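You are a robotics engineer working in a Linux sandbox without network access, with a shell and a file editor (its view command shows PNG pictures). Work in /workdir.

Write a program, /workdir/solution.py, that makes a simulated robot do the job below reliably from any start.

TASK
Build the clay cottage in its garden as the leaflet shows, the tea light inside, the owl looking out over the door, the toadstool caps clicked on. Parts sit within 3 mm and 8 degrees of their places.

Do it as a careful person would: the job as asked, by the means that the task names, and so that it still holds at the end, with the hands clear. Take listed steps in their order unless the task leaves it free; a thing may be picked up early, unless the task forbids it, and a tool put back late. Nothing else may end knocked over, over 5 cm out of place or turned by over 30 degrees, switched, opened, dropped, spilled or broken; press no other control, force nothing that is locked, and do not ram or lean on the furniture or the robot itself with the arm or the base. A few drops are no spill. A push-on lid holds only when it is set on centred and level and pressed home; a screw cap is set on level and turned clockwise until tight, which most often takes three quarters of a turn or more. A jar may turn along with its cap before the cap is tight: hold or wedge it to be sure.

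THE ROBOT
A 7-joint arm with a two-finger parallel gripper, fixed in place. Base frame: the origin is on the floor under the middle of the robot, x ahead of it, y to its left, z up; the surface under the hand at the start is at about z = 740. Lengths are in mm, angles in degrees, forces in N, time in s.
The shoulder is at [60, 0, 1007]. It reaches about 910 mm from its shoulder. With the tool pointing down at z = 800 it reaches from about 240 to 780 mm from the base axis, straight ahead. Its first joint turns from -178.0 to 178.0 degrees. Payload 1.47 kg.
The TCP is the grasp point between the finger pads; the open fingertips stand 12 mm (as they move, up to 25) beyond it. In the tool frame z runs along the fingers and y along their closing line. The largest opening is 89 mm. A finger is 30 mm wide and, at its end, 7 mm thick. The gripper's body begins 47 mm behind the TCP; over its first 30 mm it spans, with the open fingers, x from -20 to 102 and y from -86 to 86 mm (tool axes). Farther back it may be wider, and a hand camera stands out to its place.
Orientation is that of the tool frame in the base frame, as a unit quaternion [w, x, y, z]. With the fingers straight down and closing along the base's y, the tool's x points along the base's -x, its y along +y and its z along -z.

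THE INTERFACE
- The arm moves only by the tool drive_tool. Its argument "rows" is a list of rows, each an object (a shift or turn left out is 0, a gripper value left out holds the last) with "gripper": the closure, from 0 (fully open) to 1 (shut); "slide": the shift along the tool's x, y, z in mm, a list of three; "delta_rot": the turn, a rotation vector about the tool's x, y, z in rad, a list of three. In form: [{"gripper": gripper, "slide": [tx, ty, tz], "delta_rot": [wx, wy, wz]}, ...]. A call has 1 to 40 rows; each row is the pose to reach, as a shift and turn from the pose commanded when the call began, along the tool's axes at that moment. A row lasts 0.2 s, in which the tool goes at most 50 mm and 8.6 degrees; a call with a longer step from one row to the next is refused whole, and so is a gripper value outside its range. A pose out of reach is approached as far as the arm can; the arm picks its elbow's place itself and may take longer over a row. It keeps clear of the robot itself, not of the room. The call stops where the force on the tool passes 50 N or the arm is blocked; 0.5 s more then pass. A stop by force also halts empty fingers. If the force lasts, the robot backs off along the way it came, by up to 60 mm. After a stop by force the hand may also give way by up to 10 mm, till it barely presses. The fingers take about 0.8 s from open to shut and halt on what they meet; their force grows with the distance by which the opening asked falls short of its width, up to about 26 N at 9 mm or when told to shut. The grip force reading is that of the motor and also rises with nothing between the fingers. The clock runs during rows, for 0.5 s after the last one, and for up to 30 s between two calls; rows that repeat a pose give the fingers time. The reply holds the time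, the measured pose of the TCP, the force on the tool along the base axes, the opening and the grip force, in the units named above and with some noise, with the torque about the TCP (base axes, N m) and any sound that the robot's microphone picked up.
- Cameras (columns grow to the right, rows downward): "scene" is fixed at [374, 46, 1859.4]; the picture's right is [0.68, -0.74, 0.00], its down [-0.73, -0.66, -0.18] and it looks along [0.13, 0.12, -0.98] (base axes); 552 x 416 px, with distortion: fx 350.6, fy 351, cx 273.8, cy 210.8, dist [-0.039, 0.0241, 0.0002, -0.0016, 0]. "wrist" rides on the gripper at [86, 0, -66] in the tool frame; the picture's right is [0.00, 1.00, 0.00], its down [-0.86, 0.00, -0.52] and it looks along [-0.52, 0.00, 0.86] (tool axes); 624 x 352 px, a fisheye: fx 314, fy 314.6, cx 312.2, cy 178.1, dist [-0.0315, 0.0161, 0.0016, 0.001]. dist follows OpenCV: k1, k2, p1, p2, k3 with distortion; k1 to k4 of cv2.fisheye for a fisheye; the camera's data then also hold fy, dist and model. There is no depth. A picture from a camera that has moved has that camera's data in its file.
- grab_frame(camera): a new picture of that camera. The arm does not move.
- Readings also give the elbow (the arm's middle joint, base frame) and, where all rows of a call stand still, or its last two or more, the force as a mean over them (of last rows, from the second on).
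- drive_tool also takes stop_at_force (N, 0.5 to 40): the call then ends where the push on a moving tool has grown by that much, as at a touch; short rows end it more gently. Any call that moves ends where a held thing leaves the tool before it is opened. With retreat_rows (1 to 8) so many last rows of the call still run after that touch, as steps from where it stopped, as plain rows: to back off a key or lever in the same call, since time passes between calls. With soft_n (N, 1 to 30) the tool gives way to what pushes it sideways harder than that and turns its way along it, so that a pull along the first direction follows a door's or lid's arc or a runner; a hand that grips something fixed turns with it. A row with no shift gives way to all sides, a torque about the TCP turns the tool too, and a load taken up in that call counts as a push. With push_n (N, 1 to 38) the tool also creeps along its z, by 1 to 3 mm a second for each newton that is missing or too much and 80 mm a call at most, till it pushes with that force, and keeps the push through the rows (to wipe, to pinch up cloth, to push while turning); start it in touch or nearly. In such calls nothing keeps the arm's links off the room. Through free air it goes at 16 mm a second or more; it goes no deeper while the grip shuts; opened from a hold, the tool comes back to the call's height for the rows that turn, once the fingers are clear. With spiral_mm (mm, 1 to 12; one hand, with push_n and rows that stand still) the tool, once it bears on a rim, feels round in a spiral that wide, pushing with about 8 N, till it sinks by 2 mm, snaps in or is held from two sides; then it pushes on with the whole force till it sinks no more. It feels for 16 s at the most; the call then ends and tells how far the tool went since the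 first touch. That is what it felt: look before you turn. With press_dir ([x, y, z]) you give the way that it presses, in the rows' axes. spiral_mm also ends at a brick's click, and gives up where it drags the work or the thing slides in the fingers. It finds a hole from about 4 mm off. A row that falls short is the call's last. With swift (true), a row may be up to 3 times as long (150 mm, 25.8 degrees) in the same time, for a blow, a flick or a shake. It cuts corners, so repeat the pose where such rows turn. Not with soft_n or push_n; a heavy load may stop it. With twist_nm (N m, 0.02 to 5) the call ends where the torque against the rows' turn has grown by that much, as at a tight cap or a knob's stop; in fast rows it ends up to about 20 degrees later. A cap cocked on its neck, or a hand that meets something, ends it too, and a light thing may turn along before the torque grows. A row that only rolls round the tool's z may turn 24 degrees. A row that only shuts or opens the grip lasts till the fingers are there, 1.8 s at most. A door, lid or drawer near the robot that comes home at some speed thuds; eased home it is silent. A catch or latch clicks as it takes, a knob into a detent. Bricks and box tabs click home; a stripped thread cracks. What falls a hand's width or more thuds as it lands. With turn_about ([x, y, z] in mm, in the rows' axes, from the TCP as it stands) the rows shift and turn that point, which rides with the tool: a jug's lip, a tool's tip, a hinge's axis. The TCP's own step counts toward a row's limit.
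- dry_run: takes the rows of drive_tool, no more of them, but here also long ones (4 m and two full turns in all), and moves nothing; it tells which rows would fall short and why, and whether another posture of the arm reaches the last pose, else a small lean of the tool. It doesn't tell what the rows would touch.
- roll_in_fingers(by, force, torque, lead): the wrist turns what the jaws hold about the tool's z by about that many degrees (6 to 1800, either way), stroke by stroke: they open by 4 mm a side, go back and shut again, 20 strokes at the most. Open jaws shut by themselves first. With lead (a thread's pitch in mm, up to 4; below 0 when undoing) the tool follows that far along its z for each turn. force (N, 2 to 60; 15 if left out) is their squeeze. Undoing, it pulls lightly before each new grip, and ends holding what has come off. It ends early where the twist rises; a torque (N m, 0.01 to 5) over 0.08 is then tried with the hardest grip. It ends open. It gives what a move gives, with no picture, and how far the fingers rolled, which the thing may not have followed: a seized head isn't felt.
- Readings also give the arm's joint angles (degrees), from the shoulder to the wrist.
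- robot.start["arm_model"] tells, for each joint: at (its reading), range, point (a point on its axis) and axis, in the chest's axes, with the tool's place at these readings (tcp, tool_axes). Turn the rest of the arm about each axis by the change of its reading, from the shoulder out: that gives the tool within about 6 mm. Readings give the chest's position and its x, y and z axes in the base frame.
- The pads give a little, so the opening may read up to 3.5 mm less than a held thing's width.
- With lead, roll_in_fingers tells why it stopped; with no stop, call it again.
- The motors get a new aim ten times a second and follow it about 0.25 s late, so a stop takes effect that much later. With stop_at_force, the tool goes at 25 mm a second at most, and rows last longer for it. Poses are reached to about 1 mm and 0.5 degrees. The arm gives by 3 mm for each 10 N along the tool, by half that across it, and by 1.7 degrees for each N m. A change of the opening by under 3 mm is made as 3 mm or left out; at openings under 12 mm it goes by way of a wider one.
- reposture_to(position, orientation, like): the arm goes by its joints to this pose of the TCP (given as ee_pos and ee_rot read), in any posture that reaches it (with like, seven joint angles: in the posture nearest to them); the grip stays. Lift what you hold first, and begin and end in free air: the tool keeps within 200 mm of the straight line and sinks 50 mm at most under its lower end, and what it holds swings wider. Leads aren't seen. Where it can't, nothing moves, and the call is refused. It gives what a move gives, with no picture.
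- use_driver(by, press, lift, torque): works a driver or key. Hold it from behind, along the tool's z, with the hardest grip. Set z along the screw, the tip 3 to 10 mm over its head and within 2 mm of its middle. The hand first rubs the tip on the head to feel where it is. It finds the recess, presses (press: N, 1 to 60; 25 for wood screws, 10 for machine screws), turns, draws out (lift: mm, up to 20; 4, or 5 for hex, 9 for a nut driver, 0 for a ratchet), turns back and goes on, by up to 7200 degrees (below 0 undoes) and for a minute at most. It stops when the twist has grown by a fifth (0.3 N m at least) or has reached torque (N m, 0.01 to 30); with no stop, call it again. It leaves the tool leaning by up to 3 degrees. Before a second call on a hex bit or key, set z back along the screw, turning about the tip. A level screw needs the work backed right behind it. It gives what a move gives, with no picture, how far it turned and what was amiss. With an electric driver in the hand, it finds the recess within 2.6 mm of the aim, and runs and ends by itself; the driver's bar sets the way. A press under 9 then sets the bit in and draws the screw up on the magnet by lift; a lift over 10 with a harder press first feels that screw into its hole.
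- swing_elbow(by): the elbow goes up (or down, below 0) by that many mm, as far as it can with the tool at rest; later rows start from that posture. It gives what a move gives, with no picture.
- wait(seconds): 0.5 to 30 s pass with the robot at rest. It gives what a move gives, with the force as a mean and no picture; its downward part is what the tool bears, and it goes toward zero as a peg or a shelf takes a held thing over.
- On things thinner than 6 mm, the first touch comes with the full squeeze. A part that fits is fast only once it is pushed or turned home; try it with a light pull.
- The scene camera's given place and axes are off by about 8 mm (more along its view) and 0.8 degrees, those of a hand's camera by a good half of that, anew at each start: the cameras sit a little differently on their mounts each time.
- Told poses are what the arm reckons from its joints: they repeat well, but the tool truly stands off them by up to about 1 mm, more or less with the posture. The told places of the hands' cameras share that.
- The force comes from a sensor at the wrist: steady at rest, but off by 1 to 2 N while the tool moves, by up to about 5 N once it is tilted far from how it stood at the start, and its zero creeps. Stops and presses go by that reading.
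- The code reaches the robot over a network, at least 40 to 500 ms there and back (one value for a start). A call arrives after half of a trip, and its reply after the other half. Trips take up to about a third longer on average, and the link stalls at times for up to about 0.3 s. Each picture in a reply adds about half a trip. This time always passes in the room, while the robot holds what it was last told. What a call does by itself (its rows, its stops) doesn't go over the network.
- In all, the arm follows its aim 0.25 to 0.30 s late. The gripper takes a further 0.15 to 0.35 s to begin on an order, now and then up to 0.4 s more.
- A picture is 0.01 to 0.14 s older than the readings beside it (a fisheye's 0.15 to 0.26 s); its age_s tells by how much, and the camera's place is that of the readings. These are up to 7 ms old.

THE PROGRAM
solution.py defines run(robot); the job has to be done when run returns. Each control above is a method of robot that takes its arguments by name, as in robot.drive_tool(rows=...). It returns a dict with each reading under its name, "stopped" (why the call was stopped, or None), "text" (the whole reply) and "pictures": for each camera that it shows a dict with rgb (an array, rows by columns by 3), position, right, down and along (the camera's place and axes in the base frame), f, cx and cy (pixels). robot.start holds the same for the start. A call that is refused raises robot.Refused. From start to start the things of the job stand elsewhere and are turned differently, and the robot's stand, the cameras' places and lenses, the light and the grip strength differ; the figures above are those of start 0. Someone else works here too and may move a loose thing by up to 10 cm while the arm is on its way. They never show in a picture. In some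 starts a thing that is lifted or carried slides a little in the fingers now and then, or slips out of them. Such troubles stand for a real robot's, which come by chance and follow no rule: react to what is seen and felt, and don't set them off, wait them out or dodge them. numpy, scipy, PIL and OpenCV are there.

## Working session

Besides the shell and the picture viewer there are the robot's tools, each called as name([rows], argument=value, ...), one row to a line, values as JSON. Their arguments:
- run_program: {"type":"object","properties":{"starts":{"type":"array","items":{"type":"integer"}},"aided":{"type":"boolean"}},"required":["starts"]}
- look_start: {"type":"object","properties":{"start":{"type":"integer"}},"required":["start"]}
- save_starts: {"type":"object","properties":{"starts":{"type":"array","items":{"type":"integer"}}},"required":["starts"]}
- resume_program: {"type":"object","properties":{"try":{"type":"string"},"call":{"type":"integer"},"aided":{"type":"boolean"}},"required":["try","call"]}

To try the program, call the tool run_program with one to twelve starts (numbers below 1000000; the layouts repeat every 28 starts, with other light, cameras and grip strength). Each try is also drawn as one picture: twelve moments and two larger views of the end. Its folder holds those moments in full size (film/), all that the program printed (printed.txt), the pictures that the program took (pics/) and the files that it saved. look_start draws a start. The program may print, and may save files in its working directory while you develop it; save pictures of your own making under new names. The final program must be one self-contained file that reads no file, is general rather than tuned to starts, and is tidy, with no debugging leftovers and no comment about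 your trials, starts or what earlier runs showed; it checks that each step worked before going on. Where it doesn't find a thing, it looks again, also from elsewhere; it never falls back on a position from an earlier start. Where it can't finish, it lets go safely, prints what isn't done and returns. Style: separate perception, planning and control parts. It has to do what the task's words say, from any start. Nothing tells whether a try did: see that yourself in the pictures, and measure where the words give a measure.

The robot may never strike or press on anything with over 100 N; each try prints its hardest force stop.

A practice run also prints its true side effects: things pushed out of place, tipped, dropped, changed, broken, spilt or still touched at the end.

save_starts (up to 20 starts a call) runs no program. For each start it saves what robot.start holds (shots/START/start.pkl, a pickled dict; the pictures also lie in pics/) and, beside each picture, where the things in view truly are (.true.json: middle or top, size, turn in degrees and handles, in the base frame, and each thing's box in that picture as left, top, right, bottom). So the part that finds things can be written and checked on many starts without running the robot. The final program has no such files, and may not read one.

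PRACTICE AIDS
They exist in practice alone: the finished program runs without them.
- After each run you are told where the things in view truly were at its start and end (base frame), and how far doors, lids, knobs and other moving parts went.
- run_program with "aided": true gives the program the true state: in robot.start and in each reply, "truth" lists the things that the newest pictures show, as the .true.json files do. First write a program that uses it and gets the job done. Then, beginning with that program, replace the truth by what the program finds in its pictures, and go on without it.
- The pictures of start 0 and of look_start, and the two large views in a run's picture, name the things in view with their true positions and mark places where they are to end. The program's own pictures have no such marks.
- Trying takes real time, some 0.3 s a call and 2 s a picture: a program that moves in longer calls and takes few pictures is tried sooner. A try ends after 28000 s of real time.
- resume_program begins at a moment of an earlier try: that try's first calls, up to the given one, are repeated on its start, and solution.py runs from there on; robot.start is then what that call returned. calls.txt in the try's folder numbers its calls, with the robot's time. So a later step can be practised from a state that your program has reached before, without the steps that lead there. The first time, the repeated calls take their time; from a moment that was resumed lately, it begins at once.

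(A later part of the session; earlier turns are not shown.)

```bash
cd /workdir && cat src/d_search.py
```

```text
# ======================================================================================
# Perception: finding things by their colours and outlines.
# ======================================================================================

TONE_AXES = np.array([[1 / 3, 1, 0], [1 / 3, -1, -1], [1 / 3, 0, 1]], np.float32)
ON_TABLE = (20, 20, 0.3, 0.1, 0.1, 20)


def tone_of(rgb):
    """Brightness and two colour ratios, as logarithms."""
    return np.log(np.asarray(rgb, np.float32) + 8) @ TONE_AXES


def likeness(deviation, darker, brighter, hue):
    light = deviation[..., 0] / np.where(deviation[..., 0] < 0, darker, brighter)
    return np.exp(-0.5 * (light ** 2 + (deviation[..., 1:] ** 2).sum(-1) / hue ** 2))


def table_tone(views, plate):
    """The tone of the table around the plate."""
    around = np.mgrid[-190:191:8, -160:161:8, 0:1].reshape(3, -1).T
    around = apply(plate.pose, around[plate.shape.distance(around) > 15])
    tones = []
    for view in views:
        pixels = view.project(around)
        tones.append(tone_of(sample(view.rgb.astype(np.float32), pixels[None])[0])[view.shows(pixels)])
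    return np.median(np.vstack(tones), 0)


class ColourMap:
    """Which pixels of a view show bare table, and which show a colour of the kit."""

    COLOURS_KEPT = 6

    def __init__(self, view, table):
        self.view = view
        tones = tone_of(cv2.GaussianBlur(view.rgb.astype(np.float32), (0, 0), 0.6)) - table
        weight = likeness(tones, 0.25, 0.2, 0.06)[..., None].astype(np.float32)
        spread = cv2.blur(cv2.blur(np.dstack([tones * weight, weight]), (41, 41)), (41, 41))
        self.tones = tones - spread[..., :3] / (spread[..., 3:] + 0.02)
        self.table = likeness(self.tones, 0.4, 0.11, 0.045)
        self.bare = self.table / (self.table + 0.05)
        self.shares = {}

    def share(self, colour):
        """For each pixel, the chance that it shows this colour."""
        if colour not in self.shares:
            self.shares = dict(list(self.shares.items())[1 - self.COLOURS_KEPT:])
            tone = tone_of(colour) - tone_of(TABLE_COLOUR)
            alike = likeness(self.tones - tone, 0.5, 0.3, 0.05 + 0.17 * np.hypot(*tone[1:]))
            self.shares[colour] = (alike / (alike + self.table + 0.05)).astype(np.float32)
        return self.shares[colour]

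    def spots(self, body, others, most):
        """Poses for a body that bring it onto the patches of its main colour that the other bodies don't explain."""
        view = self.view
        colour, anchor, size = main_colour(body)
        sigma = np.clip(0.25 * size * view.focal[0] / (view.eye[2] - anchor[2]), 1.5, 25)
        share = cv2.GaussianBlur(self.share(colour), (0, 0), sigma)
        surround = cv2.GaussianBlur(self.bare, (0, 0), 2.5 * sigma + 3)
        rows, columns = np.nonzero((share == ndimage.maximum_filter(share, int(4 * sigma))) & (share > 0.2))
        if not len(rows):
            return []
        pixels = np.c_[columns, rows]
        rays = view.rays(pixels)
        points = view.eye + rays * (anchor[2] - view.eye[2]) / np.minimum(rays[:, 2:], -0.1)
        owner = view.cast(rays, others)[2]
        unexplained = [k < 0 or k < len(others) and main_colour(others[k])[0] != colour for k in owner]
        merit = share[rows, columns] * (0.1 + surround[rows, columns]) * view.shows(pixels) * unexplained
        merit *= np.hypot(*(points - SHOULDER)[:, :2].T) < 1200
        return [shift(*points[k] - anchor) @ body.pose for k in np.argsort(-merit)[:most] if merit[k] > 0.03]

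    def match(self, body, others, slide=0):
        """How well a body's colours match, with none of them around it, after the best shift of up to slide pixels."""
        view = self.view
        corners = view.project(apply(body.pose, body.shape.corners))
        low, high = corners.min(0), corners.max(0)
        stride = max(1, int(np.sqrt(np.prod(high - low + 8)) / 32))
        first, last = (low - 5 * stride).astype(int), (high + 5 * stride).astype(int)
        grid = np.mgrid[first[0]:last[0] + 1:stride, first[1]:last[1] + 1:stride].transpose(1, 2, 0)
        pixels = grid.reshape(-1, 2)
        rays = view.rays(pixels)
        reach, face = body.shape.cast(apply(inverse(body.pose), view.eye), rays @ body.pose[:3, :3])
        depth = view.cast(rays, others)[0]
        covered, shown = np.isfinite(reach), view.shows(pixels, 0)
        gap = ndimage.distance_transform_edt(~covered.reshape(grid.shape[:2])).ravel()
        inside, around = covered & (reach < depth) & shown, (gap > 1.2) & (gap < 4.5) & np.isinf(depth) & shown
        if inside.sum() < max(0.4 * covered.sum(), 8):
            return None, np.zeros(3)
        steps = np.arange(-3, 4) * slide / 3 if slide else [0]
        moves = np.array(list(itertools.product(steps, steps)))

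        def total(image, chosen):
            return sample(image, pixels[chosen] + moves[:, None]).sum(1) if chosen.any() else 0

        colours = body.shape.colours[face]
        filled = sum(total(self.share(tuple(colour)), inside & (colours == colour).all(1))
                     for colour in np.unique(colours[inside], axis=0)) / inside.sum()
        count = around.sum() + 1
        score = (filled * (1 - total(self.share(main_colour(body)[0]), around) / count) ** 2
                 * (0.25 + 0.75 * (total(self.bare, around) + 1) / count))
        here, there = view.rays(view.project(body.middle) + [(0, 0), moves[score.argmax()]])
        return score.max(), (body.middle - view.eye)[2] * (there / there[2] - here / here[2])


def main_colour(body):
    """The colour that most of a body shows from above, the middle of that area, and its width."""
    colour, middle, width = top_view(body.shape, tuple(body.pose[2, :3].round(1)))
    return colour, apply(body.pose, middle), width


@functools.lru_cache
def top_view(shape, up):
    across = np.linalg.svd([up])[2][1:]
    steps = np.linspace(-shape.radius, shape.radius, 60)
    eye = shape.middle + 1e5 * np.array(up)
    rays = unit(shape.middle + np.array(list(itertools.product(steps, steps))) @ across - eye)
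    reach, face = shape.cast(eye, rays)
    seen = np.isfinite(reach)
    colours, kind, counts = np.unique(shape.colours[face[seen]], axis=0, return_inverse=True, return_counts=True)
    points = (eye + rays[seen] * reach[seen, None])[kind.ravel() == counts.argmax()]
    return tuple(colours[counts.argmax()]), points.mean(0), np.sqrt(counts.max()) * (steps[1] - steps[0])


@dataclass
class Sighting:
    body: Body
    score: float


def search(thing, maps, others, most=4):
    """The likeliest places of a body that stands on the table, best first."""
    start, guesses = thing.at(on_table(0, 0)), []
    turns = range(0, SYMMETRY[thing.name], 15 if thing.shape.radius > 30 else 30)
    for colour_map in maps:
        view = colour_map.view
        for pose in colour_map.spots(start, others, most):
            anchor = main_colour(start.at(pose))[1]
            slide = 3 + 0.12 * thing.shape.radius * view.focal[0] / np.linalg.norm(anchor - view.eye)
            best = Sighting(None, 0.0)
            for angle in turns:
                body = start.at(shift(*anchor) @ turn(z=angle) @ shift(*-anchor) @ pose)
                score, move = colour_map.match(body, others, slide)
                if score and score > best.score:
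                    best = Sighting(body.at(shift(*move) @ body.pose), score)
            if best.score > 0.12:
                guesses.append(best)
    return distinct([confirm(guess.body, maps, others) for guess in distinct(guesses)[:most + 2]])


def distinct(sightings):
    """The sightings, best first, without those that lie on a better one."""
    kept = []
    for sighting in sorted(sightings, key=lambda sighting: -sighting.score):
        middle = sighting.body.middle
        if all(np.linalg.norm(middle - other.body.middle) > 0.7 * other.body.shape.radius for other in kept):
            kept.append(sighting)
    return kept


def nearest(body, maps, count):
    return sorted(maps, key=lambda m: np.linalg.norm(m.view.eye - body.middle))[:count]


def showing(body, maps, others):
    """The nearest few of the maps whose views have a body in sight."""
    return nearest(body, [m for m in maps if m.match(body, others)[0] is not None], 3)


def confirm(body, maps, others):
    """Fits a guess to the nearest views of it, and scores it by edges and by colours."""
    seeing = showing(body, maps, others)
    if not seeing:
        return Sighting(body, 0.0)
    symmetry = SYMMETRY[body.name]
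    about = body.shape.middle * (1, 1, 0)
    turns = range(0, 360, 180 if body.shape.radius > 40 else 30) if symmetry == 360 else [0]
    fits = [fit_body([m.view for m in seeing], body.at(body.pose @ shift(*about) @ turn(z=angle) @ shift(*-about)),
                     others, ON_TABLE, (6, 6, 0, 0, 0, 0 if symmetry == ROUND else 10)) for angle in turns]
    fit = max(fits, key=lambda fit: fit.score)
    body = body.at(fit.pose)
    colours = np.mean([m.match(body, others, 1)[0] or 0.0 for m in seeing])
    return Sighting(body, np.sqrt(fit.score * colours))


def table_plan(maps, image_of, points):
    """The mean, over the views that show them, of the maps' values at a table of points."""
    total, count = np.zeros(points.shape[:-1], np.float32), np.zeros(points.shape[:-1], np.float32)
    for colour_map in maps:
        pixels = colour_map.view.project(points)
        shown = colour_map.view.shows(pixels)
        total += shown * sample(image_of(colour_map), pixels)
        count += shown
    return total / np.maximum(count, 1)


def search_leaflet(maps, others):
    """The leaflet's foot is a straight border of its own length between paper and bare table."""
    pitch, half = 8, SHAPES["leaflet"].high[0]
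    cells = np.mgrid[-500:1300:pitch, -1000:1200:pitch, TABLE_Z:TABLE_Z + 1].transpose(1, 2, 3, 0)[:, :, 0]
    around = np.mgrid[-32:33, -32:33, 0:1].transpose(1, 2, 3, 0)[:, :, 0] * pitch
    paper, bare = table_plan(maps, lambda m: m.share(PAPER), cells), table_plan(maps, lambda m: m.bare, cells)
    strips = [(paper, -half, half, 0, 80), (1 - bare, -half, 40 - half, 0, 40), (1 - bare, half - 40, half, 0, 40),
              (bare, -half, half, -24, 0), (bare, -half - 40, -half, 0, 24), (bare, half, half + 40, 0, 24)]
    guesses = []
    for yaw in range(0, 360, 4):
        x, y, _ = apply(turn(z=-yaw), around).transpose(2, 0, 1)
        score = 1.0
        for image, left, right, front, back in strips:
            kernel = ((x > left) & (x < right) & (y > front) & (y < back)).astype(np.float32)
            score = score * cv2.filter2D(image, -1, kernel / kernel.sum(), borderType=cv2.BORDER_CONSTANT)
        x, y, _ = cells.reshape(-1, 3)[score.argmax()]
        guesses.append(Sighting(Body("leaflet", SHAPES["leaflet"], on_table(x, y, yaw)), score.max()))
    sightings = []
    for guess in distinct(guesses)[:3]:
        fit = fit_body([m.view for m in maps], guess.body, others, ON_TABLE, (24, 10, 0, 0, 0, 4))
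        sightings.append(Sighting(guess.body.at(fit.pose), fit.score * min(1.0, 5 * guess.score)))
    return distinct(sightings)


class Silhouette:
    """How well poses of a body cover the patches of its colour that the other bodies don't explain."""

    STRIDE, EVEN = 3, 0.35

    def __init__(self, thing, maps, others):
        corners, colour = thing.shape.solids[0]
        hull = ConvexHull(corners)
        self.points = surface(corners, thing.shape.radius / 6)
        self.normals = hull.equations[(self.points @ hull.equations[:, :3].T + hull.equations[:, 3]).argmax(1), :3]
        self.evidence = []
        for colour_map in maps:
            view = colour_map.view
            share = cv2.blur(colour_map.share(colour), (self.STRIDE, self.STRIDE))[::self.STRIDE, ::self.STRIDE]
            pixels = np.mgrid[:share.shape[0], :share.shape[1]][::-1].reshape(2, -1).T * self.STRIDE
            owner = view.cast(view.rays(pixels), others)[2]
            alike = [np.abs(tone_of(body.shape.solids[0][1]) - tone_of(colour)).max() < 0.15 for body in others]
            telling = view.shows(pixels) & ~np.array(alike + [True] * len(view.hand) + [False])[owner]
            self.evidence.append((view, (share - self.EVEN) * telling.reshape(share.shape).astype(np.float32)))

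    def scores(self, poses):
        points = self.points @ poses[:, :3, :3].transpose(0, 2, 1) + poses[:, None, :3, 3]
        normals = self.normals @ poses[:, :3, :3].transpose(0, 2, 1)
        total = np.zeros(len(poses))
        for view, evidence in self.evidence:
            facing = np.maximum((unit(view.eye - points) * normals).sum(-1), 0)
            total += (facing * sample(evidence, view.project(points) / self.STRIDE)).mean(1)
        return total - np.maximum(TABLE_Z - points[..., 2].min(1), 0) / 100


def climb(silhouette, body, spread, random, count=300):
    """Draws a swarm of poses about a body, and draws it anew about its best members until it has gathered."""
    about = shift(*body.shape.middle)
    mean, cover = np.zeros(6), np.diag(np.square(spread))
    for _ in range(16):
        deltas = random.multivariate_normal(mean, cover, count)
        steps = np.tile(np.eye(4), (count, 1, 1))
        steps[:, :3, 3], steps[:, :3, :3] = deltas[:, :3], Rotation.from_rotvec(deltas[:, 3:], degrees=True).as_matrix()
        poses = body.pose @ about @ steps @ inverse(about)
        scores = silhouette.scores(poses)
        best = deltas[np.argsort(-scores)[:count // 8]]
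        mean, cover = best.mean(0), 0.3 * cover + 0.7 * np.cov(best.T)
    return Sighting(body.at(poses[scores.argmax()]), scores.max())


def search_toppled(thing, maps, others):
    """The likeliest pose of a slab that has tipped over either way from about where it stood."""
    maps = nearest(thing, maps, 4)
    silhouette, random = Silhouette(thing, maps, others), np.random.default_rng(0)
    guesses = [climb(silhouette, thing.at(thing.pose @ shift(z=8) @ turn(x=angle)), (20, 15, 20, 15, 15, 10), random)
               for angle in range(-90, 91, 30)]
    views, about = [colour_map.view for colour_map in maps], shift(z=thing.shape.middle[2])
    flips = [about @ turn(y=over) @ turn(z=around) @ inverse(about) for over in (0, 180) for around in (0, 180)]
    fits = [fit_freely(thing.at(guess.body.pose @ flip), views, others)
            for guess in sorted(guesses, key=lambda guess: -guess.score)[:3] for flip in flips]
    return max(fits + [fit_in_slot(thing, views, others)],
               key=lambda fit: fit.score * (not intrudes(thing.at(fit.pose), others)))


def search_tumbled(name, maps, others):
    """The likeliest sighting of a part that has fallen to anywhere on the table, upright or not."""
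    part, tumble = new_body(name), TUMBLES[name]
    sightings = [Sighting(part, 0.0)] + search(part, maps, others)
    for rest in itertools.starmap(part.shape.resting, itertools.product(tumble.tilts, tumble.rolls)):
        lying = Body("tumbled part", Shape(*[(apply(rest, points), colour) for points, colour in part.shape.solids]), rest)
        sightings += [Sighting(part.at(found.body.pose @ rest), found.score) for found in search(lying, maps, others, 2)]
    return max(sightings, key=lambda sighting: sighting.score)


def fit_in_slot(body, views, others):
    """A slab in the rack has the play to slide along its slot, and to lean either way."""
    upright = shift(*body.pose[:3, 3]) @ turn(z=yaw_of(body.pose))
    return max((fit_body(views, body.at(upright @ turn(x=angle)), others, (10, 1, 0.5, 3, 0.3, 1), (16, 0, 0, 0, 0, 0))
                for angle in (0, -7, 7)), key=lambda fit: fit.score)


def intrudes(body, others):
    """Whether a body takes up much of the room of another one."""
    core = apply(body.pose, body.shape.middle + 0.6 * (body.shape.points[::8] - body.shape.middle))
    return any(np.mean(other.distance(core) < 0) > 0.3 for other in others)


def fit_freely(body, views, others):
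    fit = fit_body(views, body, others, (10, 10, 10, 8, 8, 8), (4, 4, 4, 0, 0, 0))
    return fit_body(views, body.at(fit.pose), others, (5, 5, 5, 4, 4, 4))
```

```bash
cd /workdir && cat src/e_planning.py
```

```text
# ======================================================================================
# Planning: the arm's reach, room for the hand, grips and routes.
# ======================================================================================

SHOULDER = np.array([60.0, 0.0, 1007.0])
UPPER_ARM, FOREARM, WRIST_LENGTH, WRIST_OFFSET = 297.7, 351.2, 246.8, 76.0
LEAST_STRETCH, FULL_STRETCH, COLUMN_RADIUS = 160.0, 642.0, 100.0
TOOL_DOWN = turn(y=180)
HOVER, OVERTRAVEL, CRUISING_HEIGHT, TURN_PER_ROW, STAGING_COST = 18.0, 6.0, 130.0, 7.5, 5.0
PRESS_DEPTH, PRESS_SLANT = 40.0, 0.2


class Posture:
    """How the arm stands for each of some tool poses, with its elbow up."""

    def __init__(self, poses):
        tcp, sideways, axis = poses[:, :3, 3] - SHOULDER, poses[:, :3, 0], poses[:, :3, 2]
        outward = unit(tcp - (tcp * axis).sum(1, keepdims=True) * axis)
        wrist = tcp - WRIST_LENGTH * axis - WRIST_OFFSET * outward
        stretch = np.linalg.norm(wrist, axis=1, keepdims=True)
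        along = (UPPER_ARM ** 2 + stretch ** 2 - FOREARM ** 2) / (2 * stretch)
        upward = unit((0, 0, 1) - wrist * wrist[:, 2:] / stretch ** 2)
        elbow = wrist * along / stretch + upward * np.sqrt(np.maximum(UPPER_ARM ** 2 - along ** 2, 0))
        self.links = SHOULDER + np.stack([elbow + share * (wrist - elbow) for share in np.linspace(0, 1, 6)], 1)
        self.twist = np.degrees(np.arctan2((np.cross(outward, sideways) * axis).sum(1), (outward * sideways).sum(1)))
        self.stretch = stretch[:, 0]
        self.reserve = np.minimum(FULL_STRETCH - self.stretch, np.hypot(*wrist[:, :2].T) - LEAST_STRETCH)


def fingertip(opening):
    """How far the fingertips stand beyond the TCP."""
    return np.sqrt(55 ** 2 - (opening / 2 - 9) ** 2) - 29.9


def finger_solids(opening):
    """Each finger is a pad, a rib and two links, given here outwards from the pad's face and back from its tip."""
    knuckle = 54 - 0.14 * opening
    linkage = [(0, 39), (13.5, 39), (28, 53), (knuckle, 60), (knuckle, 73), (knuckle - 10, 95), (0, 95)]
    solids = [box(32, (0, 7.5), (0, 45)), box(20, (0, 13.5), (10, 45)), box(34, (0, 15), (38, 80)),
              slab(linkage, (-10, 10))[:, (1, 0, 2)]]
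    return [(solid + (0, opening / 2, -fingertip(opening))) * (1, side, -1) for solid in solids for side in (-1, 1)]


def surface(corners, spacing):
    """Points all over a convex solid."""
    points = [corners]
    for triangle in corners[ConvexHull(corners).simplices]:
        count = int(2 * np.linalg.norm(np.ptp(triangle, axis=0)) / spacing) + 1
        shares = np.array([(i, j, count - i - j) for i in range(count + 1) for j in range(count + 1 - i)])
        points.append(shares @ triangle / count)
    points = np.vstack(points)
    outermost = points[np.argsort(-np.linalg.norm(points - corners.mean(0), axis=1))]
    return outermost[np.unique(np.floor(outermost / spacing), axis=0, return_index=True)[1]]


@functools.lru_cache
def housing_points():
    """The gripper's body, its camera, its connector, its flange and the wrist."""
    solids = [np.vstack([box(42, 90, (-47, -46)), box(44, 100, (-60, -55)), box(60, 100, (-110, -100))]),
              box((20, 114), 76, (-100, -44)), box((-56, 0), 39, (-138, -80)),
              lathe([(78, -165), (78, -105)]), lathe([(102, -290), (102, -160)])]
    return np.vstack([surface(solid, 10) for solid in solids])


@functools.lru_cache
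def hand_points(opening):
    """Points all over the hand, in the tool frame."""
    return np.vstack([surface(solid, 6) for solid in finger_solids(opening)] + [housing_points()])


class Terrain:
    """The heights of the bodies on the table. What clears it also clears it from any higher place."""

    MARGINS = (1, 3, 6, 12)
    LINK_RADIUS = 64

    def __init__(self, bodies):
        patches = [body.relief for body in bodies] or [(np.zeros(2, int), np.zeros((1, 1), np.float32))]
        self.origin = np.min([corner for corner, _ in patches], 0) - self.LINK_RADIUS
        far = np.max([corner + heights.shape for corner, heights in patches], 0) + self.LINK_RADIUS
        ground = np.zeros(far - self.origin, np.float32)
        for corner, heights in patches:
            x, y = corner - self.origin
            area = ground[x:x + heights.shape[0], y:y + heights.shape[1]]
            np.maximum(area, heights, out=area)
        self.layers = np.stack([self._widen(ground, margin, cv2.MORPH_ELLIPSE) for margin in self.MARGINS], -1)
        self.link_layer = self._widen(ground, self.LINK_RADIUS, cv2.MORPH_RECT)

    @staticmethod
    def _widen(ground, margin, outline):
        cells = 2 * int(np.ceil(margin / CELL)) + 1
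        widened = cv2.dilate(ground, cv2.getStructuringElement(outline, (cells, cells)))
        return widened + margin * (widened > TABLE_Z + PLATE_TOP + 1)

    def _cells(self, points):
        cells = np.rint(points[..., :2] / CELL).astype(int) - self.origin
        return tuple(np.clip(cells[..., i], 0, self.link_layer.shape[i] - 1) for i in (0, 1))

    def room(self, poses, points):
        """For each pose, the widest margin by which points that ride with it clear the bodies; 0 if by none."""
        result = []
        for pose in poses:
            world = apply(pose, points)
            clear = (world[:, 2:] >= self.layers[self._cells(world)]).all(0)
            free = world[:, 2].min() > TABLE_Z + 0.5 and np.hypot(*(world - SHOULDER)[:, :2].T).min() > COLUMN_RADIUS
            result.append(max(np.array(self.MARGINS) * clear) * free)
        return np.array(result)

    def admits(self, posture, slack=0):
        """For each pose of a posture, whether the arm reaches it with its forearm clear."""
        floor = np.maximum(self.link_layer[self._cells(posture.links)], TABLE_Z + self.LINK_RADIUS)
        return (posture.reserve > -slack) & (posture.links[..., 2] >= floor).all(1)


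def pose_costs(poses, lift, terrain, points, most_lean=MOST_LEAN):
    """How awkward it is to bring the hand straight down by lift to each pose; infinite where it can't be done."""
    poses = np.asarray(poses)
    below, above = Posture(poses), Posture(raised(poses, lift))
    steep = poses[:, 2, 2] < -np.cos(np.radians(most_lean))
    able = np.flatnonzero(steep & terrain.admits(below) & (above.reserve > 0))
    room, twist = terrain.room(poses[able], points), np.abs(below.twist[able])
    costs = np.full(len(poses), np.inf)
    costs[able] = (np.where(room > 0, 12 / np.maximum(room, 1) - 1, np.inf)
                   + np.maximum(20 - above.reserve[able], 0) / 8 + np.maximum(twist - 155, 0) / 8 + twist / 400)
    return costs


@dataclass
class Grip:
    """A way to hold a part: the tool's pose in the part's frame, the width there, and what speaks against it."""
    tool: np.ndarray
    width: float
    depth: float
    most_lean: float
    cost: float

    def opening(self, gap):
        return min(self.width + 2 * gap, FULL_OPENING)


def grips_for(shape, holds):
    """The fingers come from above, or lean about their closing line with a corner of the pad leading."""
    grips = []
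    for hold in holds:
        for frame, heading, offset, lean in itertools.product(hold.frames, hold.headings, hold.offsets, hold.leans):
            sine, cosine = abs(np.sin(np.radians(lean))), np.cos(np.radians(lean))
            from_side = min(16, hold.span / 4 / max(sine, 1e-6))
            from_tip = (hold.span / 2 - from_side * sine) / cosine
            aside = np.sign(lean) * (16 - from_side)
            tool = (frame @ turn(z=heading) @ shift(offset, 0, hold.lowest + hold.span / 2) @ turn(y=lean) @ TOOL_DOWN
                    @ shift(x=aside, z=from_tip - fingertip(hold.width)))
            on_pads = abs(offset - aside) < hold.length / 2 + 10 or not offset
            if on_pads and shape.distance(apply(tool, hand_points(hold.width + 4))).min() > 0:
                cost = hold.cost + abs(lean) / 8 + abs(offset) / 8
                grips.append(Grip(tool, hold.width, shape.high[2] - frame[2, 3] - hold.lowest, hold.most_lean, cost))
    return sorted(grips, key=lambda grip: grip.cost)


@functools.lru_cache
def grips_of(name, by_edges):
    return grips_for(SHAPES[name], HOLDS[name] + (EDGE_HOLDS[name] if by_edges else []))


@dataclass
class Transfer:
    """A grip, the part's poses where it is taken and where it is set down, and how far the closing pads tip it over."""
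    grip: Grip
    source: np.ndarray
    target: np.ndarray
    tip: float
    opening: float
    cost: float

    def tool_at(self, pose):
        return pose @ turn(x=self.tip) @ self.grip.tool


def alike(name, pose):
    """The poses in which a part looks as it does in this one."""
    return [pose @ turn(z=angle) for angle in range(0, 360, SYMMETRY[name])]


def plan_transfer(part, targets, depth, terrain, tips=(0,), by_edges=False):
    """The least awkward way to bring a part down by depth into one of the target poses, or None."""
    return choose_transfer(part, grips_of(part.name, by_edges), alike(part.name, part.pose),
                           [pose for target in targets for pose in alike(part.name, target)], depth, terrain, tips)


def choose_transfer(part, grips, sources, targets, depth, terrain, tips=(0,)):
    best = None
    for tip, grip in itertools.product(tips, grips):
        cost = grip.cost + abs(tip)
        if best and cost >= best.cost:
            continue
        aslant = abs(np.sin(np.radians(tip))) * part.shape.high[2] + abs((part.pose @ grip.tool)[2, 1]) * grip.depth
        opening = grip.opening(TAKING_GAP + aslant)
        taking = pose_costs([pose @ turn(x=tip) @ grip.tool for pose in sources], grip.depth, terrain,
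                            hand_points(opening), grip.most_lean)
        if np.isfinite(taking.min()):
            setting = pose_costs([pose @ grip.tool for pose in targets], depth + HOVER, terrain,
                                 hand_points(grip.opening(RELEASE_GAP)), grip.most_lean)
            cost += taking.min() + setting.min()
            if cost < (best.cost if best else np.inf):
                best = Transfer(grip, sources[taking.argmin()], targets[setting.argmin()], tip, opening, cost)
    return best


def plan_staging(part, places, target, depth, terrain, tips):
    """The first half of a transfer by way of a free place on the table, with the cost of both halves; or None."""
    for x, y, _ in places:
        poses = [on_table(x, y, yaw) for yaw in range(0, SYMMETRY[part.name], 30)]
        first = plan_transfer(part, poses, 0, terrain, tips, part.toppled)
        second = first and plan_transfer(part.at(first.target), [target], depth, terrain)
        if second:
            first.cost += second.cost + STAGING_COST
            return first
    return None


def plan_laying(part, places, target, depth, terrain):
    """The first of three transfers, which lays a toppled slab flat with its top towards the shoulder; or None."""
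    for place in places:
        flat = (on_table(*place[:2], azimuth_of(place) - 90) @ turn(x=90)
                @ shift(0, -part.shape.low[1], -part.shape.middle[2]))
        first = plan_transfer(part, [flat], 0, terrain, by_edges=True)
        rest = first and plan_staging(part.at(first.target), places, target, depth, terrain, (0,))
        if rest:
            first.cost += rest.cost + STAGING_COST
            return first
    return None


def plan_righting(part, places, terrain):
    """The next transfer for a tumbled part, or None.

    It is let go on its foot or its rim, or just above, so that it comes to stand. If the hand can't turn it that far,
    it is laid down with its top towards the shoulder, where a new grip may.
    """
    tumble, tilt = TUMBLES[part.name], tilt_of(part.pose)
    roll, sources = (roll_of(part.pose), [part.pose]) if tilt < 165 else (0, alike(part.name, part.pose))
    grips = grips_for(part.shape, tumble.holds(tilt, roll))

    def plan(new_tilt, gap, turns):
        pose = raised(part.shape.resting(new_tilt, roll), gap)
        targets = [on_table(*place[:2], azimuth_of(place) + angle) @ pose for place in places for angle in turns]
        return choose_transfer(part, grips, sources, targets, 0, terrain) if targets else None

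    for gap, share in itertools.product((0, 4, 8, 16, 24), (0, 0.3, 0.6, 0.8, 1)):
        transfer = plan(share * tumble.tipping, gap, range(0, 360, 30))
        if transfer:
            transfer.target = raised(transfer.target, OVERTRAVEL * bool(gap))
            return transfer
    return next(filter(None, (plan(rest, 0, (150, 180, 210)) for rest in tumble.tilts)), None)


def plan_press(part, terrain):
    """The tool's pose with its shut fingertips on top of a part, or None."""
    top = part.pose @ shift(z=part.shape.high[2])
    options = list(itertools.product(range(0, 360, 15), (0, 8, -8, 16, -16)))
    poses = [top @ turn(z=heading) @ turn(y=lean) @ TOOL_DOWN @ shift(z=-fingertip(0)) for heading, lean in options]
    costs = pose_costs(poses, HOVER, terrain, hand_points(0)) + [abs(lean) / 2 for _, lean in options]
    return poses[costs.argmin()] if np.isfinite(costs.min()) else None


def press_stroke(tool):
    """The rows of a press. They slant towards the shoulder, since the arm gives outwards under an upward push."""
    way = PRESS_SLANT * unit((SHOULDER - tool[:3, 3]) * (1, 1, 0)) - (0, 0, 1)
    return [shift(*way * depth) @ tool for depth in np.linspace(-4, PRESS_DEPTH, 36)]


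def azimuth_of(point):
    return np.degrees(np.arctan2(*(point - SHOULDER)[1::-1]))


def from_polar(azimuth, radius, z, lean_x, lean_y, twist):
    """A tool pose from its place about the shoulder, its lean there, and its twist."""
    return (shift(*SHOULDER[:2]) @ turn(z=azimuth) @ shift(radius, 0, z) @ turn(lean_x, lean_y) @ turn(x=180)
            @ turn(z=twist))


def to_polar(pose, wrist_angle):
    """The numbers for from_polar; the twist is counted on the same side of the wrist's stop as wrist_angle."""
    azimuth = azimuth_of(pose[:3, 3])
    local = turn(z=-azimuth) @ shift(*-SHOULDER[:2]) @ pose
    lean = unit(np.cross((0, 0, -1), local[:3, 2])) * (180 - tilt_of(local))
    twist = yaw_of(turn(x=180) @ turn(*-lean) @ local)
    return np.array([azimuth, local[0, 3], local[2, 3], *lean[:2], wrist_angle + wrap(twist - wrist_angle)])


def within_reach(pose):
    """The pose, drawn in towards the shoulder if the arm is too short for it."""
    inward = unit((SHOULDER - pose[:3, 3]) * (1, 1, 0))
    for _ in range(6):
        pose = shift(*inward * max(Posture(pose[None]).stretch[0] - FULL_STRETCH, 0)) @ pose
    return pose


def rise(pose, top):
    """The way straight up from a pose, as far as the arm's length allows."""
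    heights = np.linspace(0, top - pose[2, 3], int((top - pose[2, 3]) / 15) + 2)[1:]
    return [pose] + [within_reach(raised(pose, height)) for height in heights]


def plan_route(start, wrist_angle, goal, terrain, points):
    """Three legs, up, round the shoulder and down, on which points that ride with the tool stay clear; or None."""
    hanging = max(pose[2, 3] - apply(pose, points)[:, 2].min() for pose in (start, goal))
    distance = np.linalg.norm(goal[:2, 3] - start[:2, 3])
    lowest = max(start[2, 3], goal[2, 3], TABLE_Z + hanging + min(distance, CRUISING_HEIGHT))
    for extra, detour in itertools.product((0, 25, 60, 110, 170, 250), (0, 100, 200)):
        up, down = rise(start, lowest + extra), rise(goal, lowest + extra)[::-1]
        first, last = to_polar(up[-1], wrist_angle), to_polar(down[0], Posture(goal[None]).twist[0])
        shares = np.linspace(0, 1, int(max(np.abs(last - first) * (1, 0.1, 0.1, 0.5, 0.5, 0.25)) + detour / 5) + 2)
        across = np.array([within_reach(from_polar(*first + share * (last - first) - (0, bulge, 0, 0, 0, 0)))
                           for share, bulge in zip(shares, detour * np.sin(np.pi * shares))])
        if terrain.admits(Posture(across), slack=1).all() and terrain.room(across, points).min() >= 12:
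            return [up, list(across), down]
    return None


def plan_look(point, distance, like, mount, terrain, points):
    """A tool pose from which the camera sees a point, near to a distance and to the orientation of like; or None."""
    azimuth, options = azimuth_of(point), []
    for yaw, lean, farther, aside in itertools.product(range(-180, 180, 30), (0, 12, 24, 36, -15), (0, 30, 70, 130),
                                                       (4, 14, -4)):
        pose = turn(z=azimuth) @ turn(y=-lean) @ turn(z=yaw - azimuth) @ like
        pose[:3, 3] += point - apply(pose @ mount @ turn(x=aside), (0, 0, distance + farther))
        if (pose @ mount)[2, 2] < -0.45:
            options.append((abs(yaw) / 15 + abs(lean) / 6 + farther / 30 + abs(aside - 4) / 12, pose))
    poses = np.array([pose for _, pose in sorted(options, key=lambda option: option[0])])
    posture = Posture(poses)
    for pose in poses[terrain.admits(posture) & (np.abs(posture.twist) < 177)]:
        if terrain.room([pose], points)[0] >= 6:
            return pose
    return None


class Hunt:
    """Where a seat may truly lie beside the place where it was seen. Each miss rules some offsets out."""

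    PITCH, PLAY, SPREAD = 0.2, 0.55, 0.9

    def __init__(self, shape):
        self.swing = np.radians(shape.high[0])
        self.offsets = np.mgrid[-14:15, -14:15, -3:4].transpose(1, 2, 3, 0) * (self.PITCH, self.PITCH, 0.25)
        self.belief = (1 + ((self.offsets / (self.SPREAD, self.SPREAD, 0.6)) ** 2).sum(-1)) ** -3

    def likeliest(self):
        chance = ndimage.gaussian_filter(self.belief, (1.6, 1.6, 0.2 / self.swing / 0.25), mode="constant")
        x, y, yaw = self.offsets[np.unravel_index(chance.argmax(), chance.shape)]
        return shift(x, y) @ turn(z=yaw)

    def missed(self, asked, reached):
        """The arm lands a little off the offset asked for, so that one is only made less likely."""
        for offset, share in ((asked, 0.5), (reached, 0.1)):
            x, y, yaw = np.abs(self.offsets - (*offset[:2, 3], yaw_of(offset))).transpose(3, 0, 1, 2)
            self.belief[(x < self.PLAY) & (y + yaw * self.swing < self.PLAY)] *= share


def timed(path, speed):
    """One pose for each row along a path, with a gentle start and end; speed is in mm a row."""
    steps = [difference(a, b) for a, b in zip(path, path[1:])]
    rows = [max(np.linalg.norm(s[:3]) / speed, np.linalg.norm(s[3:]) / TURN_PER_ROW, 1e-6) for s in steps]
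    marks, ramp = np.r_[0, np.cumsum(rows)], 3
    count = int(np.ceil(marks[-1])) + min(ramp, int(3 * marks[-1]))
    pace = np.minimum(np.minimum(np.arange(1, count + 1), np.arange(count, 0, -1)), ramp)
    places = np.interp(np.cumsum(pace) / pace.sum() * marks[-1], marks, np.arange(len(path)))
    indices = np.minimum(places.astype(int), len(steps) - 1)
    return [path[k] @ step(steps[k] * (place - k)) for k, place in zip(indices, places)]
```

```bash
cd /workdir && sed -n 1,400p src/f_control.py
```

```text
# ======================================================================================
# Control: the arm, the camera, and moving about among the things.
# ======================================================================================


class Trouble(Exception):
    """Something did not go as planned."""


class OutOfReach(Trouble):
    """The arm fell short of a pose."""


class Arm:
    """Moves the tool to poses in the base frame and keeps the latest readings.

    Rows count from the commanded pose, which is never told: it is reckoned here as aim.
    """

    LAG = np.array([0.8, 0.8, 0.8, 0.33, 0.33, 0.33])

    def __init__(self, robot):
        self.robot, self.sounds = robot, ""
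        self._read(robot.start)
        self.aim = self.pose

    def _read(self, reply):
        self.pose = shift(*reply["ee_pos"])
        self.pose[:3, :3] = Rotation.from_quat(np.roll(reply["ee_rot"], -1)).as_matrix()
        self.opening, self.joints, self.stopped = reply["opening"], reply["joint angles"], reply["stopped"]
        self.fell_short = "out of reach" in reply["text"]
        self.sounds += reply.get("heard") or ""
        note(reply=reply)

    def _call(self, control, **arguments):
        try:
            self._read(control(**arguments))
        except self.robot.Refused as refusal:
            raise Trouble(f"a move was refused ({refusal})") from None

    def _reckon(self, poses):
        aim = poses[-1]
        if self.stopped:
            aim = min(poses, key=lambda pose: np.linalg.norm(difference(pose, self.pose)))
            way = unit(poses[-1][:3, 3] - poses[len(poses) // 2 - 1][:3, 3])
            aim = shift(*way * (way @ (self.pose - aim)[:3, 3])) @ aim
        lag = difference(aim, self.pose)
        self.aim = aim @ step(lag - np.clip(lag * (0.9, 0.9, 0.9, 1, 1, 1), -self.LAG, self.LAG))

    def drive(self, poses, opening=None, **options):
        """Runs one row for each pose; tells whether nothing stopped them."""
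        for first in range(0, len(poses), 40):
            rows, some = [], poses[first:first + 40]
            for pose in some:
                delta = difference(self.aim, pose)
                rows.append({"slide": delta[:3].tolist(), "delta_rot": np.radians(delta[3:]).tolist()})
                if opening is not None:
                    rows[-1]["gripper"] = float(np.clip(1 - opening / 89, 0, 1))
            self._call(self.robot.drive_tool, rows=rows, **options)
            self._reckon([self.aim] + some)
            if self.stopped:
                return False
            if self.fell_short and np.abs(difference(some[-1], self.pose)).max() > 3:
                raise OutOfReach("the arm fell short")
        return True

    def follow(self, path, speed=40.0, opening=None):
        poses = timed([self.aim] + list(path), speed)
        if not self.drive(poses + poses[-1:] * 2, opening):
            raise Trouble(f"the arm was stopped ({self.stopped})")

    def lift(self, height, speed):
        self.follow(rise(self.aim, self.aim[2, 3] + height)[1:], speed)

    def sink(self, goal, point, speed, force):
        """Feels its way straight down until a point that rides with the tool is where it would be at goal.

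        Tells whether it touched something on the way.
        """
        x, y, z = apply(goal, point) - self.pose[:3, :3] @ point - self.aim[:3, 3]
        heights = np.r_[0, np.linspace(0, z, int(abs(z) / speed) + 2), z]
        return not self.drive([shift(x, y, height) @ self.aim for height in heights], stop_at_force=force)

    def set_opening(self, opening):
        self.drive([self.aim] * 2, opening)

    def reposture(self, pose, joints):
        orientation = np.roll(Rotation.from_matrix(pose[:3, :3]).as_quat(), 1)
        self._call(self.robot.reposture_to, position=pose[:3, 3].tolist(), orientation=orientation.tolist(),
                   like=[float(angle) for angle in joints])
        self._reckon([pose])


class Camera:
    """The camera on the hand, with what has been learnt about its mount and its colours."""

    def __init__(self, robot, arm):
        self.robot, self.arm = robot, arm
        self.mount = inverse(arm.pose) @ View(robot.start["pictures"]["wrist"]).told
        self.correction, self.table = np.eye(4), tone_of(TABLE_COLOUR)

    def view(self):
        view = View(self.robot.grab_frame(camera="wrist")["pictures"]["wrist"], self.correction)
        self.arm.pose = view.told @ inverse(self.mount)
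        fingers = Shape(*[(part, HOLE) for part in finger_solids(self.arm.opening)], spacing=50)
        view.hand = [Body("fingers", fingers, self.arm.pose)]
        return view

    def maps(self, views):
        return [ColourMap(view, self.table) for view in views]


class World:
    """What stands on the table, as far as it is known, which seats have their parts, and where parts were lost."""

    def __init__(self):
        self.standing, self.seated, self.lost = [], {}, []

    def bodies(self, *apart):
        return [body for thing in self.standing for body in thing.with_riders() if body not in apart]

    def named(self, name):
        return next((body for body in self.bodies() if body.name == name), None)

    def loose(self, name):
        return [body for body in self.bodies(*self.seated.values()) if body.name == name]

    def missing(self, name):
        return sum(seat.name == name and seat not in self.seated for seat in SEATS) - len(self.loose(name))

    def support(self, part):
        """The body on which a part stands; None for the table."""
        return next((body for body in self.bodies() if part in body.riders), None)

    def add(self, part, support=None):
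        (support.riders if support else self.standing).append(part)

    def remove(self, part):
        support = self.support(part)
        (support.riders if support else self.standing).remove(part)

    def seat(self, seat, part):
        self.add(part, self.named(seat.host))
        self.seated[seat] = part

    def lose(self, part):
        self.remove(part)
        self.lost.append(part)

    def terrain(self, *apart):
        return Terrain(self.bodies(*apart))


class Pilot:
    """Brings the hand, and the body that it holds in the tool frame, from place to place without a touch."""

    REST_RADIUS, REST_HEIGHT, MOST_WINDING = 400.0, 1110.0, 35.0

    def __init__(self, arm, camera, world):
        self.arm, self.camera, self.world = arm, camera, world
        self.held = None

    def _points(self, opening):
        points = hand_points(round(max(self.arm.opening, opening or 0)))
        return np.vstack([points, apply(self.held.pose, self.held.shape.points)]) if self.held else points

    def _fly(self, goal, opening):
        legs = plan_route(self.arm.aim, self.arm.joints[6], goal, self.world.terrain(), self._points(opening))
        if legs is None:
            raise Trouble("there is no clear way")
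        for leg, new_opening in zip(legs, (None, opening, opening)):
            if np.abs(difference(leg[0], leg[-1])).max() > 0.5 or len(leg) > 2:
                self.arm.follow(leg[1:], opening=new_opening)

    def travel(self, goal, opening=None):
        try:
            self._fly(goal, opening)
        except OutOfReach:
            self.rest()
            self._fly(goal, opening)

    def rest(self):
        """Goes up and back from the work, into a plain posture."""
        with contextlib.suppress(OutOfReach):
            self.arm.lift(max(self.REST_HEIGHT - self.arm.aim[2, 3], 1), 40.0)
        azimuth, twist = azimuth_of(self.arm.aim[:3, 3]), np.clip(self.arm.joints[6], -120, 120)
        self.arm.reposture(from_polar(azimuth, self.REST_RADIUS, self.REST_HEIGHT, 0, 0, twist),
                           [azimuth, 0, 0, 100, 0, 80, twist])

    def unwind(self):
        """The arm's spare joint winds up as it works, and would bring the others to their stops."""
        if abs(self.arm.joints[2]) > self.MOST_WINDING:
            self.rest()

    def look_at(self, point, distance, like=None, opening=None):
        like = self.arm.aim if like is None else like
        pose = plan_look(point, distance, like, self.camera.mount, self.world.terrain(), self._points(opening))
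        if pose is None:
            raise Trouble("there is no place to look from")
        self.travel(pose, opening)
        return self.camera.view()


# ======================================================================================
# Control: looking for things, and keeping the world up to date.
# ======================================================================================


class Scout:
    """Decides where to look, and enters what it sees in the world."""

    # A sweep looks straight down from an outer and an inner ring: the tool's radius and its azimuths.
    RINGS = ((590, range(90, -61, -30)), (420, range(-45, 91, 45)))
    SWEEP_HEIGHT, SWEEP_LEAN, SWEEP_OFFSETS = 1130, -31, (0, -15, 10)
    LIKELY, FOUND, SURE, SEEN = 0.3, 0.48, 0.58, 0.35

    def __init__(self, pilot):
        self.pilot, self.arm, self.camera, self.world = pilot, pilot.arm, pilot.camera, pilot.world
        self.views, self.offsets = [], itertools.cycle(self.SWEEP_OFFSETS)

    def sweep(self):
        """Takes views of the whole table, each time from other places than the last."""
        self.views, offset = [], next(self.offsets)
        for radius, azimuths in self.RINGS:
            for azimuth in azimuths:
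                pose = from_polar(azimuth + offset, radius, self.SWEEP_HEIGHT, 0, self.SWEEP_LEAN, 0)
                self.pilot.travel(pose, FULL_OPENING)
                self.views.append(self.camera.view())

    def survey(self):
        """Finds the plate, learns the camera's true place from it, and then finds everything else."""
        for _ in self.SWEEP_OFFSETS:
            self.sweep()
            found = search(new_body("plate"), self.camera.maps(self.views), [], most=2)
            note("plate", [round(float(s.score), 2) for s in found])
            if found and found[0].score > self.LIKELY:
                break
        else:
            raise Trouble("the garden plate is not to be found")
        plate = found[0].body
        self.world.add(plate)
        self.camera.table = table_tone(self.views, plate)
        leaflet = search_leaflet(self.camera.maps(self.views), [plate])[0].body
        self.world.add(leaflet)
        self.calibrate(plate)
        leaflet.move_to(search_leaflet(self.camera.maps(self.views), [plate])[0].body.pose)
        self.find_missing()
        for _ in self.SWEEP_OFFSETS[1:]:
            if any(self.world.missing(name) for name in PARTS):
                self.take_stock()

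    def calibrate(self, plate):
        views = []
        for twist, lean in ((-130, 0), (-65, -25), (0, 0), (65, -25), (130, 0)):
            like = from_polar(azimuth_of(plate.middle), 0, 0, 0, 0, twist) @ turn(y=-lean)
            views.append(self.pilot.look_at(plate.pose[:3, 3], 270, like))
        self.camera.correction, pose = calibrate_camera(views + self.views, plate)
        plate.move_to(pose)
        note("calibration", difference(np.eye(4), self.camera.correction), pose[:3, 3], yaw_of(pose))

    def find_missing(self):
        maps = self.camera.maps(self.views)
        if not self.world.named("rack"):
            rack = new_body("rack")
            rack.riders = [new_body(name, shift(0, slot * RACK_PITCH, RACK_FLOOR)) for name, slot in RACKED]
            found = search(rack.as_one(), maps, self.world.bodies())
            note("rack", [round(float(s.score), 2) for s in found])
            if found and found[0].score > self.LIKELY:
                rack.move_to(found[0].body.pose)
                self.world.add(rack)
        doubtful = []
        for name in filter(self.world.missing, PARTS):
            found = search(new_body(name), maps, self.world.bodies())
            note(name, [round(float(s.score), 2) for s in found], found[0].body.pose[:2, 3] if found else "")
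            for sighting in found[:self.world.missing(name)]:
                if sighting.score > self.SURE:
                    self.world.add(sighting.body)
                elif sighting.score > self.LIKELY:
                    doubtful.append(sighting.body)
        for body in doubtful:
            self.look_closer(body)

    def finds_fallen(self, lost, maps):
        """Enters a lost part in the world if it is found, however it lies."""
        if lost.name in TUMBLES:
            sighting = search_tumbled(lost.name, maps, self.world.bodies())
            note("TUMBLED", lost.name, round(sighting.score, 2), sighting.body.middle, round(tilt_of(sighting.body.pose)))
            return sighting.score > self.LIKELY and self.finds_near(sighting.body)
        return lost.name in EDGE_HOLDS and self.finds_toppled(lost, maps)

    def finds_near(self, guess):
        """Enters a small part in the world as close views show it to lie, at about where it is guessed to be."""
        self.world.add(guess)
        try:
            maps = self.camera.maps(self.close_ups(guess, TOOL_DOWN, 0))
        finally:
            self.world.remove(guess)
        sighting = search_tumbled(guess.name, maps, self.world.bodies())
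        note("NEAR", guess.name, round(sighting.score, 2), sighting.body.middle, round(tilt_of(sighting.body.pose)))
        if sighting.score > self.FOUND:
            self.world.add(sighting.body)
        return sighting.score > self.FOUND

    def finds_toppled(self, lost, maps):
        fit = search_toppled(lost, maps, self.world.bodies())
        part = lost.at(fit.pose)
        note("TOPPLED", lost.name, round(fit.score, 2), part.middle, round(tilt_of(part.pose)))
        found = fit.score > self.LIKELY and not intrudes(part, self.world.bodies()) and self.measure(part)
        if found:
            self.world.add(part)
        return found

    def measure(self, part):
        """Corrects all of a part's pose by close views; tells whether they show it."""
        fit = fit_freely(part, list(self.close_ups(part, TOOL_DOWN, 0)), self.world.bodies(part))
        note("measure", part.name, round(fit.score, 2), difference(part.pose, fit.pose))
        part.move_to(fit.pose)
        return fit.score > self.FOUND

    def look_closer(self, body):
        """Enters a body in the world if nearer views bear it out."""
        views = [self.pilot.look_at(body.middle, 260, turn(z=turned) @ self.arm.aim) for turned in (0, 60)]
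        sighting = confirm(body, self.camera.maps(views), self.world.bodies())
        note("CLOSER", body.name, round(float(sighting.score), 2))
        if sighting.score > self.FOUND:
            self.world.add(sighting.body)

    def take_stock(self):
        """Looks over the table again: forgets what is gone from its place, and finds it anew."""
        self.sweep()
        maps, world = self.camera.maps(self.views), self.world
        for fixture in filter(None, map(world.named, ("plate", "rack"))):
            self.check_fixture(fixture, maps)
        for part in world.bodies():
            if world.support(part) and world.support(part).name == "rack":
                self.check_racked(part, maps)
        self.recover(EDGE_HOLDS, maps)
        for part in list(world.standing):
            if part.name in PARTS and not part.toppled and showing(part, maps, world.bodies(part)):
                self.check_loose(part, maps)
        self.recover(TUMBLES, maps)
        self.find_missing()
        for seat, part in list(world.seated.items()):
            if not part.riders and showing(part, maps, world.bodies(part)):
                self.check_seated(seat, maps)

    def recover(self, names, maps):
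        """Looks for the lost parts of some kinds."""
        self.world.lost = [part for part in self.world.lost if self.world.missing(part.name)
                           and not (part.name in names and self.finds_fallen(part, maps))]

    def check_fixture(self, fixture, maps):
        whole, others = fixture.as_one(), self.world.bodies(*fixture.with_riders())
        sighting = confirm(whole, maps, others)
        note("stock", fixture.name, round(float(sighting.score), 2))
        if sighting.score < self.FOUND:
            sighting = max([sighting] + search(whole, maps, others), key=lambda sighting: sighting.score)
        if sighting.score > self.FOUND:
            fixture.move_to(sighting.body.pose)

    def check_loose(self, part, maps):
        sighting = confirm(part, maps, self.world.bodies(part))
        note("stock", part.name, round(float(sighting.score), 2))
        if sighting.score > self.FOUND:
            part.move_to(sighting.body.pose)
        else:
            self.world.lose(part)

    def check_seated(self, seat, maps):
        """A part counts as knocked out of its seat if it can't be made out there, and is found elsewhere."""
        part, others = self.world.seated[seat], self.world.bodies(self.world.seated[seat])
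        fit = fit_body([m.view for m in showing(part, maps, others)], part, others, (1, 1, 0.3, 0.5, 0.5, 0.5))
        note("seated", part.name, round(fit.score, 2))
        if fit.score < self.SEEN and not self.shows_seated(part):
            self.world.remove(self.world.seated.pop(seat))
            if not self.finds_fallen(part, maps):
                self.world.seat(seat, part)

    def check_racked(self, part, maps):
        """A slab that falls may leave its neighbours leaning, or knock them out of the rack."""
        fit = fit_in_slot(part, [m.view for m in nearest(part, maps, 4)], self.world.bodies(part))
        note("racked", part.name, round(fit.score, 2), difference(part.pose, fit.pose))
        if fit.score < self.SEEN:
            self.world.lose(part)
        elif part.at(fit.pose).toppled:
            part.move_to(fit.pose)

    def free_places(self, part):
        """Places near the plate where the table is bare and leaves room for a part and the fingers."""
        plate = self.world.named("plate")
        azimuth = azimuth_of(plate.middle)
        places = np.array([from_polar(azimuth + side, radius, TABLE_Z, 0, 0, 0)[:3, 3]
                           for side in range(-75, 76, 5) for radius in range(380, 621, 30)])
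        disc = lathe([(share * min(part.shape.radius + 35, 85), 0) for share in (0.4, 0.8, 1.2, 1.6, 2)])
        bare = table_plan(self.camera.maps(self.views), lambda m: m.bare, places[:, None] + disc).mean(1)
        room = self.world.terrain(part).room([shift(*place) for place in places], disc + (0, 0, 1))
        places = places[(bare > 0.8) & (room >= 12)]
        return places[np.argsort(np.linalg.norm(places - part.middle, axis=1))][:6]
```

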